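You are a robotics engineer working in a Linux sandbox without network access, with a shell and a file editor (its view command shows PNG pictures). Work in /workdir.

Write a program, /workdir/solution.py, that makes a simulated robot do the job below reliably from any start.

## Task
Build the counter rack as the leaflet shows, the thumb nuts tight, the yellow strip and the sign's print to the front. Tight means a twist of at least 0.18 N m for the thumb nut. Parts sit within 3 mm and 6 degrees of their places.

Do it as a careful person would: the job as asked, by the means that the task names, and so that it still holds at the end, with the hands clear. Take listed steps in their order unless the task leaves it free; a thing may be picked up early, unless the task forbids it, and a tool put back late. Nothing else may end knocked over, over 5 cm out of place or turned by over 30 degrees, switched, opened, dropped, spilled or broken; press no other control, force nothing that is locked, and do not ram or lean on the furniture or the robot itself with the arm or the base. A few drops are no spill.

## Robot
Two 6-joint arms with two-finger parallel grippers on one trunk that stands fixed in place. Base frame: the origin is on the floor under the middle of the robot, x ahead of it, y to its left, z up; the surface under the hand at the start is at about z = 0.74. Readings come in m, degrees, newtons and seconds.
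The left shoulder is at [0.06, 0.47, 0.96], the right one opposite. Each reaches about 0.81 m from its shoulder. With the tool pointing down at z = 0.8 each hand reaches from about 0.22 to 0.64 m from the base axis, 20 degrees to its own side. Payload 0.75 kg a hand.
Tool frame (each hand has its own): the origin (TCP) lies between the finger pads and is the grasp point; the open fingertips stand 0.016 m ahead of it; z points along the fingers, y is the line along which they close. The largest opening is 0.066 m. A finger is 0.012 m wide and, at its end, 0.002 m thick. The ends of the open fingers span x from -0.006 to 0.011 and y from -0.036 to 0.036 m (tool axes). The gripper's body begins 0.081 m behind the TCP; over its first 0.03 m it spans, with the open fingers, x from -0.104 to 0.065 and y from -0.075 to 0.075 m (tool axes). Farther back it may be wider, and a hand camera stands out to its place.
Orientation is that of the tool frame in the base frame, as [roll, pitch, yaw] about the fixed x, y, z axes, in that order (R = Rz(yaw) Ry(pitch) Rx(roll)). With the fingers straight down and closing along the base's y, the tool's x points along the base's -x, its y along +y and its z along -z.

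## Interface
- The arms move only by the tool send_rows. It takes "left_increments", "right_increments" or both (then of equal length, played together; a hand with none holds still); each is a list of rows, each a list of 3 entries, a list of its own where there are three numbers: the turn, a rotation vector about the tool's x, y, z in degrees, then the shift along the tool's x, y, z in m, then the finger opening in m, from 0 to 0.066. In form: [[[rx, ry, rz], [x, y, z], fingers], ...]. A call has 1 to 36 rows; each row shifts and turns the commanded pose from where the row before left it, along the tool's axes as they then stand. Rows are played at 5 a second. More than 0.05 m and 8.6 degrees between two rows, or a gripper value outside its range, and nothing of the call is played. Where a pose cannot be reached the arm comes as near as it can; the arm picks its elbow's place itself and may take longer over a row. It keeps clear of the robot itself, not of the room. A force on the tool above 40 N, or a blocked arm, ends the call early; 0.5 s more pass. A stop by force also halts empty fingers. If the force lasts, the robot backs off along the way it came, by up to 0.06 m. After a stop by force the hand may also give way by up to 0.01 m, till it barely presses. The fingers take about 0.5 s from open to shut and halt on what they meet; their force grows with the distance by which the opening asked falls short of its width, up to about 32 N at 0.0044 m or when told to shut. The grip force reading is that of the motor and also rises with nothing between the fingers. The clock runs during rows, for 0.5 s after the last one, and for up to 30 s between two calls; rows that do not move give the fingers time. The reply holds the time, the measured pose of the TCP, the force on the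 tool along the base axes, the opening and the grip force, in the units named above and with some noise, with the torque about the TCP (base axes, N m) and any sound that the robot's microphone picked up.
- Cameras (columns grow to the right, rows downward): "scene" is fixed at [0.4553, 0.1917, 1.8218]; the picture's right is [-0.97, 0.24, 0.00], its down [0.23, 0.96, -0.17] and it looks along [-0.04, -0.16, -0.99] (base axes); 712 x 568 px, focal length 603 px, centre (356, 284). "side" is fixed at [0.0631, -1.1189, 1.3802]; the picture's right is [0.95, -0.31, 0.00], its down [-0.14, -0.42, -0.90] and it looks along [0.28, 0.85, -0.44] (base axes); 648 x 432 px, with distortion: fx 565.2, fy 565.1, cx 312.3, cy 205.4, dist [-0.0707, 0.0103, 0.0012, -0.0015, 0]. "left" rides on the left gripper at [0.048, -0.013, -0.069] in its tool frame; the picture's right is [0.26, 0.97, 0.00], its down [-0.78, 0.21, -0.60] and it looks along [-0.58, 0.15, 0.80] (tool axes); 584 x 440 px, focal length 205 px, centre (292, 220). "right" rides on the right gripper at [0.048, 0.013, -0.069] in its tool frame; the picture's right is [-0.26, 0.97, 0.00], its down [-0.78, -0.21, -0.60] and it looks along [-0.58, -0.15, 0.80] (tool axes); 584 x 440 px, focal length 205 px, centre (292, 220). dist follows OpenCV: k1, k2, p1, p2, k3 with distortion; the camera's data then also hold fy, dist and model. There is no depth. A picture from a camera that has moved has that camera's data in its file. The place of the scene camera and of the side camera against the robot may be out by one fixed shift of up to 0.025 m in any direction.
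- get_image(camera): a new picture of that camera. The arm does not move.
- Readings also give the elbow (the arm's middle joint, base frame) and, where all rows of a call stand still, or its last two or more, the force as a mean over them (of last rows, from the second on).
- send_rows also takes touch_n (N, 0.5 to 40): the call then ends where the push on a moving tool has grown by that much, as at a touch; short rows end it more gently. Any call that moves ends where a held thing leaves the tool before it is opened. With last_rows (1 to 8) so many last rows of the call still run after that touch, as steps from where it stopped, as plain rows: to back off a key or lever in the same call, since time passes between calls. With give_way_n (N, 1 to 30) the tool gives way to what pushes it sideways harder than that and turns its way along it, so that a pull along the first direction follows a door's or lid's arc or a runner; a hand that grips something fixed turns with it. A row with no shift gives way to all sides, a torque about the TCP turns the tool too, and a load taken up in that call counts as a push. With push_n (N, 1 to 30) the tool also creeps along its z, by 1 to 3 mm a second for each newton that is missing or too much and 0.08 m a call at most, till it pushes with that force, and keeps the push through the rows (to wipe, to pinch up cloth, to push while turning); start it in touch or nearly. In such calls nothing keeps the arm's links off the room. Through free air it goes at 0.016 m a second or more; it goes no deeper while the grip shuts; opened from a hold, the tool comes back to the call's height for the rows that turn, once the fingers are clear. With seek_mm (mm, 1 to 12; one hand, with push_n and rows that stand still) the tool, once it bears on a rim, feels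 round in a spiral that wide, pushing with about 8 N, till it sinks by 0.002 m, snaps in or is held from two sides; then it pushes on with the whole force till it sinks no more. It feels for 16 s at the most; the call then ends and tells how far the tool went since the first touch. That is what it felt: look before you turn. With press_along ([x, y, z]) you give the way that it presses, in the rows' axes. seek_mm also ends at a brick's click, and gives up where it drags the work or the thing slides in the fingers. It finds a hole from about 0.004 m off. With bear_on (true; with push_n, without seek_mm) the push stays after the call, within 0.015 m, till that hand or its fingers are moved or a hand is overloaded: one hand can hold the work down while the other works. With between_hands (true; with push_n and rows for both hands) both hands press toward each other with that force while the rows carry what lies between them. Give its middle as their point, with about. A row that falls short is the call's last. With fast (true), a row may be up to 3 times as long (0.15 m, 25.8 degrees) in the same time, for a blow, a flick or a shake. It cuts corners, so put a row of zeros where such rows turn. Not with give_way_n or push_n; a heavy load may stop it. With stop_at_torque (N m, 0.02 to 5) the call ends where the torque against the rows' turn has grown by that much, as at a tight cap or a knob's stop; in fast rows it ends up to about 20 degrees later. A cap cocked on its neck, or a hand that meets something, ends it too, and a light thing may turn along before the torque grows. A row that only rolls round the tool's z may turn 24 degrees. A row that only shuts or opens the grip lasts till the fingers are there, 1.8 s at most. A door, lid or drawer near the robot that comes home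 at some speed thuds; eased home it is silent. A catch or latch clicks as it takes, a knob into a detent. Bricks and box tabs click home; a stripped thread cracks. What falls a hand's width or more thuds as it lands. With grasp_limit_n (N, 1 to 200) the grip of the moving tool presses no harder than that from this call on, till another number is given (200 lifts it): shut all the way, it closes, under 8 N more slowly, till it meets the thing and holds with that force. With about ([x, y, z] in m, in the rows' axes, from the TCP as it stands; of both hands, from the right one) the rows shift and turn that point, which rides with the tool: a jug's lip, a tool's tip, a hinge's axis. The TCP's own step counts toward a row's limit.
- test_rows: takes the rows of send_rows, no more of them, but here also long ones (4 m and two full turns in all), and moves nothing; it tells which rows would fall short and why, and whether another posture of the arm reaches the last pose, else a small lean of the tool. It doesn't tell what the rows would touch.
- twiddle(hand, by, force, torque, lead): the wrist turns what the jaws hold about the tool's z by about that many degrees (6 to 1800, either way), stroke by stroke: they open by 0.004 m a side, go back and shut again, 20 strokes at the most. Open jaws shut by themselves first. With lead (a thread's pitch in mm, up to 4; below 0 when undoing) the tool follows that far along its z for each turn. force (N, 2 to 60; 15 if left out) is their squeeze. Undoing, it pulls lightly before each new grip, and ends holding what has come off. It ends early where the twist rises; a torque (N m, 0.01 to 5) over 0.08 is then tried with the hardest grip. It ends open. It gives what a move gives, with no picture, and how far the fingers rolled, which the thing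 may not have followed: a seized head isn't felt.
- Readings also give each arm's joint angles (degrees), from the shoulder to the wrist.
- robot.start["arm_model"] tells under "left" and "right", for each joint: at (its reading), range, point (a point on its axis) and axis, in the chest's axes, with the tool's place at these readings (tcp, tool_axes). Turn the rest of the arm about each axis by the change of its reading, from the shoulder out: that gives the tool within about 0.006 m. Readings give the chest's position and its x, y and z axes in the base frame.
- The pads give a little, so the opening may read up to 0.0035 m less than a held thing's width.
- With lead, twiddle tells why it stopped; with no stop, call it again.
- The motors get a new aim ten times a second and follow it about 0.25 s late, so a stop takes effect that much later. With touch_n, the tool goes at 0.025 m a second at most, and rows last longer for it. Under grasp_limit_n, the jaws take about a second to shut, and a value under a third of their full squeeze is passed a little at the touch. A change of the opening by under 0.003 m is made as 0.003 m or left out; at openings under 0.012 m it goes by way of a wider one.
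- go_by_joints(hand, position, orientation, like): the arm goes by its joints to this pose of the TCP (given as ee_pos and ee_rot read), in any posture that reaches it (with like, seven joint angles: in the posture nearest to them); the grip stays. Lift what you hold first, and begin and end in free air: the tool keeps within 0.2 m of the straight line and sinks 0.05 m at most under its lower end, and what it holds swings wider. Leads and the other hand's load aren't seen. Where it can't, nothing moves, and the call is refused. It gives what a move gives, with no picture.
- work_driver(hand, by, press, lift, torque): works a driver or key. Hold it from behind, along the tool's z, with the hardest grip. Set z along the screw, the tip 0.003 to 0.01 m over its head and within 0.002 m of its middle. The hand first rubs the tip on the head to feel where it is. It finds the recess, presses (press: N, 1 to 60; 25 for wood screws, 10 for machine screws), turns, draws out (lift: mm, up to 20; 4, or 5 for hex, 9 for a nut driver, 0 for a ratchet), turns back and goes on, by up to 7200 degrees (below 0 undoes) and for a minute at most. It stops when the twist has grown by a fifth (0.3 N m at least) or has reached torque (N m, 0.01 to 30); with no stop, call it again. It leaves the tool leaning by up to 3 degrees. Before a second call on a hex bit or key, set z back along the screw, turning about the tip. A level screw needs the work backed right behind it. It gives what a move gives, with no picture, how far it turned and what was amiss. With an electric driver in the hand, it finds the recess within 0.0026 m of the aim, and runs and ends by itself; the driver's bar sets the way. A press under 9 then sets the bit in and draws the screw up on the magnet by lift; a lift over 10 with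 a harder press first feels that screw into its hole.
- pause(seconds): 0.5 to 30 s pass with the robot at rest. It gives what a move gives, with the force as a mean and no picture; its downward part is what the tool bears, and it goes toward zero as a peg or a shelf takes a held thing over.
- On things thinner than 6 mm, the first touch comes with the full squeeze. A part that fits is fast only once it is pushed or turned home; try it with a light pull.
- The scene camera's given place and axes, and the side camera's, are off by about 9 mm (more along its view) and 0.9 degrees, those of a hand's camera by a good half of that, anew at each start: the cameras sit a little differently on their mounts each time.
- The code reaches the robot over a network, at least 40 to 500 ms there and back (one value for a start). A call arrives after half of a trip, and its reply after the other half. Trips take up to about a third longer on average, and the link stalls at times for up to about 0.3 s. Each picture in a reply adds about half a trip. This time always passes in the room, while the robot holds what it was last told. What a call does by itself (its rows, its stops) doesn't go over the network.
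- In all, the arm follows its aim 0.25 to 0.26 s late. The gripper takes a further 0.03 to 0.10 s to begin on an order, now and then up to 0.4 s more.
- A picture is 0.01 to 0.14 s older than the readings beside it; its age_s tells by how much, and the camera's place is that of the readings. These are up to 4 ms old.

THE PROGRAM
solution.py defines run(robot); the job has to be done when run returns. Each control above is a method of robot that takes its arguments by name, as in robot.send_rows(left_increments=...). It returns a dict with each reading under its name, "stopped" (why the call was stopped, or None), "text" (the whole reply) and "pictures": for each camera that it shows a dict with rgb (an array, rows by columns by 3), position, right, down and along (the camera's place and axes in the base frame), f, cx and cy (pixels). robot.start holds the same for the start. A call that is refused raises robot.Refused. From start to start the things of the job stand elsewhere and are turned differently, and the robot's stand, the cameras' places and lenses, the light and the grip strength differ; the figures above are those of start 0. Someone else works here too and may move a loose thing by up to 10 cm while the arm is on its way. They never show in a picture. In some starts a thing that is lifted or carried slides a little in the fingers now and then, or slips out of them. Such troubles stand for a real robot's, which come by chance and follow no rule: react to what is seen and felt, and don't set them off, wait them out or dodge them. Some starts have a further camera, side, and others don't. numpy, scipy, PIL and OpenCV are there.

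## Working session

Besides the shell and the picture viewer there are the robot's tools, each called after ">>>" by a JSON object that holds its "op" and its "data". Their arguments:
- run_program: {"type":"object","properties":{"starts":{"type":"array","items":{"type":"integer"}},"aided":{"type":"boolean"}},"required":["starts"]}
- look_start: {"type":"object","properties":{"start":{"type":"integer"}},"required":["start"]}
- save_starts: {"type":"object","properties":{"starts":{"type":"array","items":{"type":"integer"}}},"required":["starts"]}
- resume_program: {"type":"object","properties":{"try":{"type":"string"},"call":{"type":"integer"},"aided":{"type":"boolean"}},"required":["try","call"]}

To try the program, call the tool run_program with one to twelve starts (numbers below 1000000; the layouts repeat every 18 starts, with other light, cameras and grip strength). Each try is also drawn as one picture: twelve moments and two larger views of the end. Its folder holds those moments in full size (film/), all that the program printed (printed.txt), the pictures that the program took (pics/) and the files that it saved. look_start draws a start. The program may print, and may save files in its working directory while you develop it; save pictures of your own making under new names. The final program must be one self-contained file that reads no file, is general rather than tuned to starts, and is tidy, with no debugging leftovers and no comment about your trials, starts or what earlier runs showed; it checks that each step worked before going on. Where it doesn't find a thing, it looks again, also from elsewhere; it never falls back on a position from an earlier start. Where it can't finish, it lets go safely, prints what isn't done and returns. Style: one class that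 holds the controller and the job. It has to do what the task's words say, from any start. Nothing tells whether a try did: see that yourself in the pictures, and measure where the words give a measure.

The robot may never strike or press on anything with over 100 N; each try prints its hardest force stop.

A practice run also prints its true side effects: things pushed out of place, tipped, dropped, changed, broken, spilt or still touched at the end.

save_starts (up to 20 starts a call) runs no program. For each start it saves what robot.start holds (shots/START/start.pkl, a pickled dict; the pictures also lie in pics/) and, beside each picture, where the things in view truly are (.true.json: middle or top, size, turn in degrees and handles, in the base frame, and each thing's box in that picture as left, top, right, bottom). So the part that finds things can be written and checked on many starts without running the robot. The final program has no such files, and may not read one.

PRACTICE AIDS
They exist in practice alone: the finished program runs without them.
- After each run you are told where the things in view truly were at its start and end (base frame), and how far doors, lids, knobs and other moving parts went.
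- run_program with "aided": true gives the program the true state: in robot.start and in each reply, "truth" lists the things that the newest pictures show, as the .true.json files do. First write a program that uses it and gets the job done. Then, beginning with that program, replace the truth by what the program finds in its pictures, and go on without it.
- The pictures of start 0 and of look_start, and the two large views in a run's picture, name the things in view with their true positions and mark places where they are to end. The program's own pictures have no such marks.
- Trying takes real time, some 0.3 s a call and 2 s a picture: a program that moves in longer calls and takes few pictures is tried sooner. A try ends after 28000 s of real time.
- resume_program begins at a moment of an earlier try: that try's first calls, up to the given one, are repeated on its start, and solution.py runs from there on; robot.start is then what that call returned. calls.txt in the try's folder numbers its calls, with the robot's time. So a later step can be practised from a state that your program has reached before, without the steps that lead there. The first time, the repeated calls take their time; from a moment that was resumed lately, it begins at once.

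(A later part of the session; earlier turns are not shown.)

```bash
cd /workdir/src; cat p2_vision.py p3_parts.py
```

```text
# An outline is an array of edge samples: point, direction along the edge, direction across it,
# and the contrast that rises in that direction (ANY where its sign isn't known).

def line(start, end, inward, contrast, spacing=4 * MM):
    start, end = np.array(start, float), np.array(end, float)
    count = max(3, int(norm(end - start) / spacing))
    points = start + (np.arange(count)[:, None] + 0.5) / count * (end - start)
    return np.hstack([points, np.tile(np.r_[unit(end - start), inward, contrast], (count, 1))])


def ring(centre, radius, contrast, count=24):
    angles = (np.arange(count) + 0.5) * 2 * np.pi / count
    out = np.c_[np.cos(angles), np.sin(angles), np.zeros(count)]
    return np.hstack([centre + radius * out, np.cross(UP, out), -out, np.tile(contrast, (count, 1))])


def rectangle(centre, half_x, half_y, contrast, spacing=5 * MM):
    corners = centre + np.array([[-1, -1, 0], [1, -1, 0], [1, 1, 0], [-1, 1, 0]]) * [half_x, half_y, 0]
    return np.vstack([line(a, b, np.cross(UP, unit(b - a)), contrast, spacing)
                      for a, b in zip(corners, np.roll(corners, -1, 0))])


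def rod(start, end, radius, eye, contrast, spacing=4 * MM):
    """The two sides of a round bar as seen from the eye."""
    start, end = np.array(start, float), np.array(end, float)
    axis = unit(end - start)
    towards = eye - start - (eye - start) @ axis * axis
    near = min(radius / norm(towards), 0.99)
    sides = []
    for sign in (1, -1):
        out = near * unit(towards) + sign * np.sqrt(1 - near ** 2) * np.cross(axis, unit(towards))
        sides.append(line(start + radius * out, end + radius * out, -out, contrast, spacing))
    return np.vstack(sides)


def facing(samples, eye):
    """Which samples lie on a side that is turned to the eye."""
    return ((eye - samples[:, :3]) * samples[:, 6:9]).sum(1) < 0


def placed(matrix, samples):
    rotation = matrix[:3, :3].T
    return np.hstack([apply(matrix, samples[:, :3]), samples[:, 3:6] @ rotation,
                      samples[:, 6:9] @ rotation, samples[:, 9:]])


def box(centre, half):
    return SimpleNamespace(frame=pose(centre), half=np.array(half, float), round=False)


def drum(x, y, low, high, radius):
    return SimpleNamespace(frame=shift(x, y, (low + high) / 2),
                           half=np.array([radius, radius, (high - low) / 2]), round=True)


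def moved(matrix, solids):
    return [SimpleNamespace(frame=matrix @ s.frame, half=s.half, round=s.round) for s in solids]


def hidden(points, eye, solids, margin=-0.4 * MM):
    """Which points lie behind one of the solids."""
    result = np.zeros(len(points), bool)
    for solid in solids:
        local, half = inverse(solid.frame), solid.half + margin
        start = apply(local, eye)
        ray = apply(local, points) - start + 1e-12
        first, last = (-half - start) / ray, (half - start) / ray
        enter, leave = np.minimum(first, last).max(1), np.maximum(first, last).min(1)
        if solid.round:
            square = (ray[:, :2] ** 2).sum(1)
            middle = -(ray[:, :2] @ start[:2]) / square
            chord = middle ** 2 - (start[:2] @ start[:2] - half[0] ** 2) / square
            root = np.sqrt(np.maximum(chord, 0))
            enter, leave = np.maximum(enter, middle - root), np.minimum(leave, middle + root)
        result |= np.maximum(enter, 0) < np.minimum(leave, 1)
    return result


def camera_pose(picture):
    axes = np.array([picture["right"], picture["down"], picture["along"]]).T
    return pose(picture["position"], Rotation.from_matrix(axes).as_matrix())


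def make_view(picture, camera):
    rgb = np.asarray(picture["rgb"])
    tone = np.log(cv2.GaussianBlur(rgb.astype(np.float32), (0, 0), 0.6) + 40)
    return SimpleNamespace(rgb=rgb, tone=tone, camera=camera, focal=picture["f"], slopes={},
                           centre=np.array([picture["cx"], picture["cy"]]) - 0.5,
                           free=np.ones(rgb.shape[:2], bool))


def project(view, points):
    local = apply(inverse(view.camera), points)
    return view.focal * local[..., :2] / np.maximum(local[..., 2:], 1e-3) + view.centre


def rays(view, pixels):
    pixels = np.asarray(pixels, float)
    local = np.concatenate([(pixels - view.centre) / view.focal, np.ones(pixels.shape[:-1] + (1,))], -1)
    return unit(local @ view.camera[:3, :3].T)


def on_plane(view, pixels, height):
    ray, eye = rays(view, pixels), view.camera[:3, 3]
    return eye + ray * ((height - eye[2]) / np.minimum(ray[..., 2:], -1e-3))


def sample(image, pixels):
    pixels = np.asarray(pixels, np.float32)
    return cv2.remap(image, pixels[..., 0], pixels[..., 1], cv2.INTER_LINEAR, borderMode=cv2.BORDER_REPLICATE)


def in_sight(view, pixels):
    height, width = view.free.shape
    u, v = np.clip(np.round(pixels), -1, 9999).astype(int).T
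    inside = (u > 2) & (u < width - 3) & (v > 2) & (v < height - 3)
    return inside & view.free[np.clip(v, 0, height - 1), np.clip(u, 0, width - 1)]


def edges_in(view, outline, place, solids=()):
    """The outline's unhidden samples, with their pixels and their normals in the picture."""
    eye = view.camera[:3, 3]
    samples = placed(place, outline(apply(inverse(place), eye)))
    samples = samples[~hidden(samples[:, :3], eye, solids, MM)]
    points = samples[:, :3]
    pixels = project(view, points)
    along = unit(project(view, points + 1e-4 * samples[:, 3:6]) - pixels)
    normals = along[:, ::-1] * [1, -1]
    inward = project(view, points + 1e-4 * samples[:, 6:9]) - pixels
    normals *= np.where((inward * normals).sum(1) < 0, -1, 1)[:, None]
    return samples, pixels, normals


def response(change, contrast):
    return np.where(contrast.any(-1), (change * contrast).sum(-1), norm(change) / np.sqrt(3))


def find_edges(view, pixels, normals, contrasts, width):
    """Looks along each normal for the best edge of the right kind; gives offsets and strengths."""
    steps = np.arange(-np.ceil(width) - 1, np.ceil(width) + 1.01, 0.5)
    across = pixels[:, None] + steps[:, None] * normals[:, None]
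    along = normals[:, None, ::-1] * [1, -1]
    profile = sum(sample(view.tone, across + k * along) for k in (-1, 0, 1)) / 3
    strength = response(profile[:, 2:] - profile[:, :-2], contrasts[:, None])
    before, peak, after = strength[:, :-2], strength[:, 1:-1], strength[:, 2:]
    score = peak * ((peak >= before) & (peak > after)) * np.exp(-0.75 * (steps[2:-2] / width) ** 2)
    best = np.arange(len(pixels)), score.argmax(1)
    curve = np.minimum(before[best] - 2 * peak[best] + after[best], -1e-9)
    offsets = steps[2:-2][best[1]] + np.clip(0.25 * (before[best] - after[best]) / curve, -0.5, 0.5)
    return offsets, np.where(score[best] > 0, peak[best], 0)


def adjoint(place, frame):
    """Converts twists of a frame into twists of a pose that moves with it."""
    relative = inverse(place) @ frame
    rotation, offset = relative[:3, :3], relative[:3, 3]
    return np.block([[rotation, np.cross(offset, rotation.T).T], [np.zeros((3, 3)), rotation]])


def spread(place, frame, shifts, turns):
    """Uncertainty of a pose (mm and degrees, in the axes of a frame) as twists in the pose's own frame."""
    return adjoint(place, frame) * np.r_[np.broadcast_to(shifts, 3) * MM, np.broadcast_to(turns, 3) * DEG]


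def combined(*bases):
    """Independent uncertainties as one, in six columns."""
    axes, sizes, _ = np.linalg.svd(np.hstack(bases), full_matrices=False)
    return axes * sizes


def slope(view, scale):
    if scale not in view.slopes:
        smooth = cv2.GaussianBlur(view.tone, (0, 0), scale)
        change = np.stack([cv2.Sobel(smooth, -1, 1, 0), cv2.Sobel(smooth, -1, 0, 1)], 2) * (0.3 * scale)
        change[~view.free] = change[[0, -1]] = change[:, [0, -1]] = 0
        view.slopes[scale] = change
    return view.slopes[scale]


def seek(views, outline, place, basis, solids=(), scales=(4, 3, 2, 1.5, 1), tries=1000):
    """Coarse alignment of an outline: a random search that narrows in on the strongest edges."""
    rng = np.random.default_rng(0)
    size = basis.shape[1]
    best, middle, cover = np.zeros(size), np.zeros(size), np.eye(size)
    for scale in scales:
        draws = rng.multivariate_normal(middle, cover, tries)
        draws[0] = best
        twists = draws @ basis.T
        rotations = Rotation.from_rotvec(twists[:, 3:]).as_matrix().transpose(0, 2, 1)
        score = -0.25 * (draws ** 2).sum(1)
        guess = place @ from_twist(twists[0])
        for view in views:
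            samples, pixels, normals = edges_in(view, outline, guess, solids)
            near = np.flatnonzero((np.abs(pixels - view.centre) < view.centre + 20).all(1))
            near = near[::1 + len(near) // 300]
            points = apply(inverse(guess), samples[near, :3]) @ rotations + twists[:, None, :3]
            cells = np.clip(project(view, apply(place, points)) + 0.5, 0, np.array(view.free.shape[::-1]) - 1)
            change = slope(view, scale)[cells[..., 1].astype(int), cells[..., 0].astype(int)]
            across = np.einsum("knac,na->knc", change, normals[near])
            score += np.tanh(response(across, samples[near, 9:]) / 0.2).sum(1)
        elite = draws[np.argsort(-score)[:tries // 40]]
        best, middle, cover = elite[0], elite.mean(0), 1.5 * np.cov(elite.T) + 1e-3 * np.eye(size)
    return best


def fit(views, outline, place, basis, solids=(), start=None, widths=(4, 3, 2, 2, 1.5, 1.5)):
    """Fine alignment of an outline with the edges in the views.

    Gives the pose, how many samples found their edge and what share of the visible ones that is,
    what the edges tell about a twist of the pose (an information matrix) and the doubt that remains.
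    """
    state = np.zeros(basis.shape[1]) if start is None else start.copy()
    for width in widths:
        current = place @ from_twist(basis @ state)
        information, pull, count, visible = np.zeros((6, 6)), np.zeros(6), 0, 0
        for view in views:
            samples, pixels, normals = edges_in(view, outline, current, solids)
            seen = in_sight(view, pixels)
            if not seen.any():
                continue
            samples, pixels, normals = samples[seen], pixels[seen], normals[seen]
            offsets, strength = find_edges(view, pixels, normals, samples[:, 9:], width)
            local = apply(inverse(current), samples[:, :3])
            rates = np.array([((project(view, apply(current @ from_twist(step), local)) - pixels) * normals).sum(1)
                              for step in np.eye(6) * 1e-6]).T / 1e-6
            grain = np.hypot(0.32, 0.25 * MM * view.focal / norm(samples[:, :3] - view.camera[:3, 3]))
            noise = np.maximum(grain, width / 4)
            weight = np.clip(strength / 0.06, 0, 1) ** 2 / (noise * (1 + (offsets / noise) ** 2)) ** 2
            information += rates.T @ (rates * weight[:, None])
            pull += rates.T @ (weight * offsets)
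            count += int(((np.abs(offsets) < 2.2 * grain) & (strength > 0.025)).sum())
            visible += len(samples)
        sureness = basis.T @ information @ basis + np.eye(len(state))
        state += np.linalg.solve(sureness, basis.T @ pull - state)
    sizes, axes = np.linalg.eigh(sureness)
    doubt = basis @ axes * 2 / np.sqrt(np.maximum(sizes, 1) + 3)
    return SimpleNamespace(place=place @ from_twist(basis @ state), count=count, share=count / max(visible, 1),
                           information=information, doubt=doubt, strain=norm(state), merit=count ** 2 / max(visible, 1))


def locate(views, outline, place, basis, solids=()):
    """The better of a fit from the expected pose and one from a coarse search round it."""
    starts = None, seek(views, outline, place, basis, solids)
    return max((fit(views, outline, place, basis, solids, start) for start in starts), key=lambda f: f.count - f.strain ** 2)


def finger_outline(opening):
    lines = []
    for side in (1, -1):
        scale, gap = np.array([1, side, 1]) * MM, np.array([0, side * opening / 2, 0])
        for start, end, inward in (((8.76, 3.74, 13), (18.39, 24.74, -35), (-1, 0, 0)),
                                   ((-2.59, 0.4, 12), (-23.26, 6.13, -45), (0, side, 0))):
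            lines.append(line(gap + scale * start, gap + scale * end, inward, -BRIGHT, 2.5 * MM))
    return np.vstack(lines)


def mask_fingers(view, tool, opening):
    """Marks the part of a hand camera's picture that its own fingers cover."""
    covered = np.zeros(view.free.shape, np.uint8)
    for side in (1, -1):
        corners = np.array([(-23.3, 6.1, -45), (-1.5, 0, 16), (8.2, 0, 16), (8.2, 2.4, 16), (18.4, 24.7, -35),
                            (26, 4, -45), (26, 40, -45)]) * [1, side, 1] * MM + [0, side * opening / 2, 0]
        low, tip, inner, outer, high, near, far = project(view, apply(tool, corners))
        down, out = 1500 * unit(low - tip), 1500 * unit(high - outer)
        for polygon in ([low + down, tip, inner, outer, high + out, high + out + down],
                        [near, near + 1500 * unit(far - near), near + down]):
            cv2.fillPoly(covered, [np.round(polygon).astype(np.int32)], 1)
    view.free = cv2.dilate(covered, np.ones((7, 7), np.uint8)) == 0


def grid(*axes):
    return np.stack(np.meshgrid(*axes, indexing="ij"), -1).reshape(-1, len(axes))


def surface_points(solids, spacing=0.016):
    points = []
    for solid in solids:
        local = grid(*(np.linspace(-h, h, int(2 * h / spacing) + 2) for h in solid.half))
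        local = local[(np.abs(local) > solid.half - 1e-9).sum(1) > solid.round]
        if solid.round:
            local[:, :2] = unit(local[:, :2]) * solid.half[0]
        points.append(apply(solid.frame, local))
    return np.vstack(points)


def distances(points, solids, most=0.04):
    """Each point's distance from the nearest solid, negative inside it, up to a limit."""
    least = np.full(len(points), float(most))
    for solid in solids:
        extent = np.abs(solid.frame[:3, :3]) @ solid.half + most
        near = np.flatnonzero(points[:, 2] < solid.frame[2, 3] + extent[2])
        near = near[(np.abs(points[near] - solid.frame[:3, 3]) < extent).all(1)]
        if len(near):
            local = apply(inverse(solid.frame), points[near])
            if solid.round:
                beyond = np.c_[norm(local[:, :2]), np.abs(local[:, 2])] - solid.half[1:]
            else:
                beyond = np.abs(local) - solid.half
            least[near] = np.minimum(least[near], norm(np.maximum(beyond, 0)) + np.minimum(beyond.max(1), 0))
    return least


HAND_SOLIDS = [box((-0.02, 0, -0.11), (0.085, 0.075, 0.03)), box((0, 0, -0.18), (0.035, 0.035, 0.05)),
               box((0.05, 0, -0.072), (0.015, 0.03, 0.01)), box((0.004, 0, -0.055), (0.032, 0.06, 0.026)),
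               box((0.003, 0, -0.008), (0.016, 0.03, 0.024))]
TABLE_SOLIDS = [box((0.6, 0, TABLE - 0.05), (0.45, 1, 0.05))]
TRUNK_SOLIDS = [box((-0.1, 0, 0.735), (0.27, 0.66, 0.1))] + [drum(*spot[:2], 0.8, 0.96, 0.08) for spot in SHOULDER.values()]
FOREARM_SOLIDS = [box((0.13, 0, 0), (0.16, 0.032, 0.032))]
BODY_POINTS, FOREARM_POINTS = surface_points(HAND_SOLIDS[:3], 0.02), surface_points(FOREARM_SOLIDS, 0.035)


def arm_solids(hand, tool):
    return moved(tool, HAND_SOLIDS) + moved(forearm(hand, backward(hand, tool)), FOREARM_SOLIDS)


def forearm_points(hand, tool):
    return apply(forearm(hand, backward(hand, tool)), FOREARM_POINTS)


def hand_points(opening):
    """Points on the fingers, the camera and the body of a gripper, in the tool frame."""
    share, across, outer, side = grid(np.linspace(0, 1, 13), (0, 0.5, 1), (0, 1), (1, -1)).T
    low, high = -2 - 26 * share, 8 + 20 * share
    thick = 7 * share + outer * (2.4 + 25 * share)
    fingers = np.c_[low + across * (high - low), side * (opening / MM / 2 + thick), 16 - 72 * share]
    knuckles = grid((-30, 0, 36), np.array([-1, 1]) * (opening / MM / 2 + 35), (-50, -65))
    return np.vstack([fingers * MM, knuckles * MM, BODY_POINTS])


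def gripping(point, yaw=0.0, lean=0.0, roll=0.0):
    """Tool pose that pinches a point from above: headed, rolled sideways, and leant over its camera."""
    return pose(point) @ turn(2, yaw) @ turn(0, roll) @ turn(1, lean) @ turn(0, np.pi) @ pose(-PINCH)


# The parts.
HALF_LENGTH, HALF_DEPTH = 0.125, 0.08
PLATE, SEAT = 0.014, 0.016
SOCKETS = [(x, y) for x in (-0.095, 0.095) for y in (0.048, -0.048)]
SOCKET_TOP, SOCKET_BORE, SOCKET_RADIUS = 0.038, 0.0119, 0.0147
PEGS = [(-0.06, -0.068), (0.06, -0.068)]
PEG_TOP, PEG_BORE, PEG_RADIUS = 0.037, 0.0049, 0.0077
BOARD, POST_BOARD_HALF, SIGN_BOARD_HALF = 0.01, (0.115, 0.085), (0.1, 0.05)
CUPS = [(x, 0.045) for x in (-0.084, -0.028, 0.028, 0.084)]
STAND_Y, HOLDER_Y = -0.025, 0.028
POST_RADIUS, POST_SHOULDER, POST_TOP, STUD_RADIUS = 0.01, 0.125, 0.138, 0.003
PAN_HEIGHT, PAN_WALL, PAN_FLOOR, HOLE_RADIUS = 0.017, 0.0028, 0.003, 0.0045
SLOT_Y, SLOT_TOP, SLOT_HALF, GROOVE_HALF, STRIP_HALF = 0.0708, 0.022, (0.064, 0.005), (0.0615, 0.0028), (0.1, 0.0062)
NUT_RADIUS, NUT_HEIGHT, NUT_HEAD, NECK_RADIUS, NECK_HEIGHT = 0.0133, 0.0305, 0.025, 0.0105, 0.0175
PITCH, STROKE, TIGHT = 0.001, 300 * DEG, 0.3
WIRE, GUARD_BAR = 0.003, 0.055
SIGN_HALF, SIGN_HEIGHT, SIGN_THICKNESS = 0.06, 0.075, 0.003

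TUBES = ([(x, y, SOCKET_TOP, SOCKET_BORE, SOCKET_RADIUS) for x, y in SOCKETS]
         + [(x, y, PEG_TOP, PEG_BORE, PEG_RADIUS) for x, y in PEGS])
BASE_SOLIDS = ([box((0, 0, PLATE / 2), (HALF_LENGTH, HALF_DEPTH, PLATE / 2))]
               + [drum(x, y, PLATE, top, radius) for x, y, top, _, radius in TUBES])
PAN_SOLIDS = ([box((0, 0, PAN_FLOOR / 2), (HALF_LENGTH, HALF_DEPTH, PAN_FLOOR / 2)),
               box((0, SLOT_Y, SLOT_TOP / 2), (*SLOT_HALF, SLOT_TOP / 2))]
              + [box((side * (HALF_LENGTH - MM), 0, PAN_HEIGHT / 2), (MM, HALF_DEPTH, PAN_HEIGHT / 2))
                 for side in (1, -1)]
              + [box((0, side * (HALF_DEPTH - MM), PAN_HEIGHT / 2), (HALF_LENGTH, MM, PAN_HEIGHT / 2))
                 for side in (1, -1)])
POST_SOLIDS = [drum(0, 0, 0, POST_SHOULDER, POST_RADIUS), drum(0, 0, POST_SHOULDER, POST_TOP, STUD_RADIUS)]
NUT_SOLIDS = [drum(0, 0, 0, NECK_HEIGHT, NECK_RADIUS), drum(0, 0, NECK_HEIGHT, NUT_HEIGHT, NUT_RADIUS)]
GUARD_SOLIDS = ([box((0, 0, GUARD_BAR), (0.06 + WIRE, WIRE, WIRE))] + [drum(x, 0, 0, GUARD_BAR, WIRE) for x, _ in PEGS])
SIGN_SOLIDS = [box((0, 0, SIGN_HEIGHT / 2), (SIGN_HALF, SIGN_THICKNESS / 2, SIGN_HEIGHT / 2))]


def unhidden(edges, eye, solids):
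    edges = np.vstack(edges)
    return edges[~hidden(edges[:, :3], eye, solids)]


def silhouette(low, high, eye, height):
    """Of the lower and upper edge of an upright wall, the samples that stand out against the background."""
    return np.vstack([edge[facing(edge, eye) == (eye[2] > level) ^ upper]
                      for edge, level, upper in ((low, height[0], False), (high, height[1], True))])


def drum_outline(low, high, radius, eye, contrast, count=24):
    ends = [ring((0, 0, z), radius, contrast, count) for z in (low, high)]
    edges = [silhouette(*ends, eye, (low, high))]
    if norm(eye[:2]) > 1.5 * radius:
        edges.append(rod((0, 0, low), (0, 0, high), radius, eye, contrast, 3 * MM))
    return np.vstack(edges)


def base_outline(eye):
    edges = [rectangle((0, 0, PLATE), HALF_LENGTH, HALF_DEPTH, BLUE)]
    for x, y, top, bore, radius in TUBES:
        count = int(2000 * radius)
        rim = ring((x, y, top), radius, BRIGHT, count)
        edges += [ring((x, y, top), bore, -BRIGHT, count), rim[facing(rim, eye)]]
    return unhidden(edges, eye, BASE_SOLIDS)


def block_outline(centre, half_x, half_y, low, high, eye, backdrop, flank, foot):
    """A block's edges, with the contrasts of its top against the backdrop and its sides, and of its foot."""
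    top, bottom = (rectangle((*centre, z), half_x, half_y, contrast) for z, contrast in ((high, flank), (low, foot)))
    near = facing(top, eye)
    top[~near, 9:] = backdrop
    return np.vstack([top, bottom[near]])


def pan_outline(eye):
    rim, floor = (rectangle((0, 0, z), HALF_LENGTH - PAN_WALL, HALF_DEPTH - PAN_WALL, sign * BRIGHT)
                  for z, sign in ((PAN_HEIGHT, -1), (PAN_FLOOR, 1)))
    rim[facing(rim, eye), 9:] = ANY
    edges = [block_outline((0, 0), HALF_LENGTH, HALF_DEPTH, 0, PAN_HEIGHT, eye, BLUE, BLUE + BRIGHT / 2, ANY),
             block_outline((0, SLOT_Y), *SLOT_HALF, PAN_FLOOR, SLOT_TOP, eye, ANY, BRIGHT, -BRIGHT),
             rim, floor[~facing(floor, eye)]]
    edges += [ring((x, y, PAN_FLOOR), HOLE_RADIUS, ANY, 16) for x, y in SOCKETS]
    if 0.6 * norm(eye) < eye[2] < 0.3:
        groove = rectangle((0, SLOT_Y, SLOT_TOP), *GROOVE_HALF, -BRIGHT, 4 * MM)
        edges.append(groove[facing(groove, eye) | (abs(eye[1] - SLOT_Y) < 0.2 * eye[2])])
    if eye[1] < -HALF_DEPTH - 0.05 * norm(eye):
        wall = shift(0, -HALF_DEPTH, PAN_HEIGHT / 2) @ turn(0, np.pi / 2)
        edges.append(placed(wall, rectangle((0, 0, 0), *STRIP_HALF, YELLOW, 4 * MM)))
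    return unhidden(edges, eye, PAN_SOLIDS)


def post_outline(eye):
    foot = ring((0, 0, 0), POST_RADIUS, ANY)
    edges = [ring((0, 0, POST_SHOULDER), POST_RADIUS, BLUE, 32), foot[facing(foot, eye)]]
    if norm(eye[:2]) > 2 * POST_RADIUS:
        edges += [rod((0, 0, 0), (0, 0, POST_SHOULDER), POST_RADIUS, eye, ANY),
                  rod((0, 0, POST_SHOULDER + 4 * MM), (0, 0, POST_TOP - MM), STUD_RADIUS, eye, ANY)]
    return unhidden(edges, eye, POST_SOLIDS)


def nut_outline(eye):
    head = drum_outline(NECK_HEIGHT, NUT_HEIGHT, NUT_RADIUS, eye, RED)
    neck = drum_outline(0, NECK_HEIGHT, NECK_RADIUS, eye, RED)
    beyond = [eye + 2 * (edge[:, :3] - eye) for edge in (head, neck)]
    return np.vstack([head[~hidden(beyond[0], eye, NUT_SOLIDS[:1])], neck[~hidden(beyond[1], eye, NUT_SOLIDS[1:])]])


def cap(centre, outward, eye, contrast):
    """The outline of the round end of a wire."""
    towards = unit(eye - centre)
    ahead = unit(outward - outward @ towards * towards)
    frame = pose(centre, np.array([ahead, np.cross(towards, ahead), towards]).T)
    return placed(frame, ring(np.zeros(3), WIRE, contrast, 14)[[-2, -1, 0, 1]])


def guard_outline(eye):
    edges = [rod((-0.057, 0, GUARD_BAR), (0.057, 0, GUARD_BAR), WIRE, eye, ANY, 3 * MM)]
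    bar = moved(shift(z=GUARD_BAR) @ turn(1, np.pi / 2), [drum(0, 0, -0.062, 0.062, WIRE + MM)])
    for x, _ in PEGS:
        foot = ring((x, 0, 0), WIRE, ANY, 12)
        edges += [unhidden([rod((x, 0, 0), (x, 0, GUARD_BAR), WIRE, eye, ANY, 3 * MM), foot[facing(foot, eye)]], eye, bar),
                  cap(np.array([x, 0, GUARD_BAR]), np.array([x, 0, 0.06]), eye, ANY)]
    return np.vstack(edges)


def sign_outline(eye):
    upright = shift(z=SIGN_HEIGHT / 2) @ turn(0, np.pi / 2)
    local, half = apply(inverse(upright), eye), SIGN_THICKNESS / 2
    faces = [rectangle((0, 0, z), SIGN_HALF, SIGN_HEIGHT / 2, YELLOW, 3 * MM) for z in (-half, half)]
    edges = [silhouette(*faces, local, (-half, half))]
    if local[2] > 0.25 * norm(local):
        edges.append(rectangle((0, -0.0045, half), 0.036, 0.0115, RED, 3 * MM))
    return placed(upright, np.vstack(edges))


def board_outline(half_x, half_y, eye):
    return silhouette(*(rectangle((0, 0, z), half_x, half_y, -BRIGHT) for z in (0, BOARD)), eye, (0, BOARD))


def post_board_outline(eye):
    return board_outline(*POST_BOARD_HALF, eye)


def sign_board_outline(eye):
    return board_outline(*SIGN_BOARD_HALF, eye)


KINDS = {
    "base": (base_outline, BASE_SOLIDS),
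    "pan": (pan_outline, PAN_SOLIDS),
    "post": (post_outline, POST_SOLIDS),
    "nut": (nut_outline, NUT_SOLIDS),
    "guard": (guard_outline, GUARD_SOLIDS),
    "sign": (sign_outline, SIGN_SOLIDS),
    "post board": (post_board_outline, [box((0, 0, BOARD / 2), (*POST_BOARD_HALF, BOARD / 2))]
                   + [drum(x, y, BOARD, 0.024, 0.0135) for x, y in CUPS]),
    "sign board": (sign_board_outline, [box((0, 0, BOARD / 2), (*SIGN_BOARD_HALF, BOARD / 2)),
                                        box((0, HOLDER_Y, 0.02), (0.04, 0.006, 0.01))]
                   + [drum(x, STAND_Y, BOARD, 0.034, 0.0075) for x, _ in PEGS]),
    "leaflet": (None, moved(turn(0, -20 * DEG), [box((0, 0.05, 0.15), (0.22, 0.05, 0.15))])),
}
# The flat things: the contrast against the table and its size, and the height of the edge that shows it.
FLAT = {"base": (BLUE, 0.5, PLATE), "pan": (BLUE, 0.5, PAN_HEIGHT),
        "post board": (-BRIGHT, 0.25, BOARD), "sign board": (-BRIGHT, 0.25, BOARD)}


def make_part(kind, place, carrier=None):
    outline, solids = KINDS[kind]
    return SimpleNamespace(kind=kind, place=place, carrier=carrier, outline=outline, solids=solids,
                           points=surface_points(solids), fitted=False, examined=False)


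def solids_of(parts):
    return [solid for part in parts for solid in moved(part.place, part.solids)]


def without(parts, others):
    return [part for part in parts if not any(part is other for other in others)]


def joined(parts):
    """The outline of several parts together, in the frame of the first."""
    members = [(inverse(parts[0].place) @ part.place, part) for part in parts]

    def outline(eye):
        edges = [placed(local, part.outline(apply(inverse(local), eye))) for local, part in members]
        return unhidden(edges, eye, [solid for local, part in members for solid in moved(local, part.solids)])

    return outline if len(parts) > 1 else parts[0].outline
```

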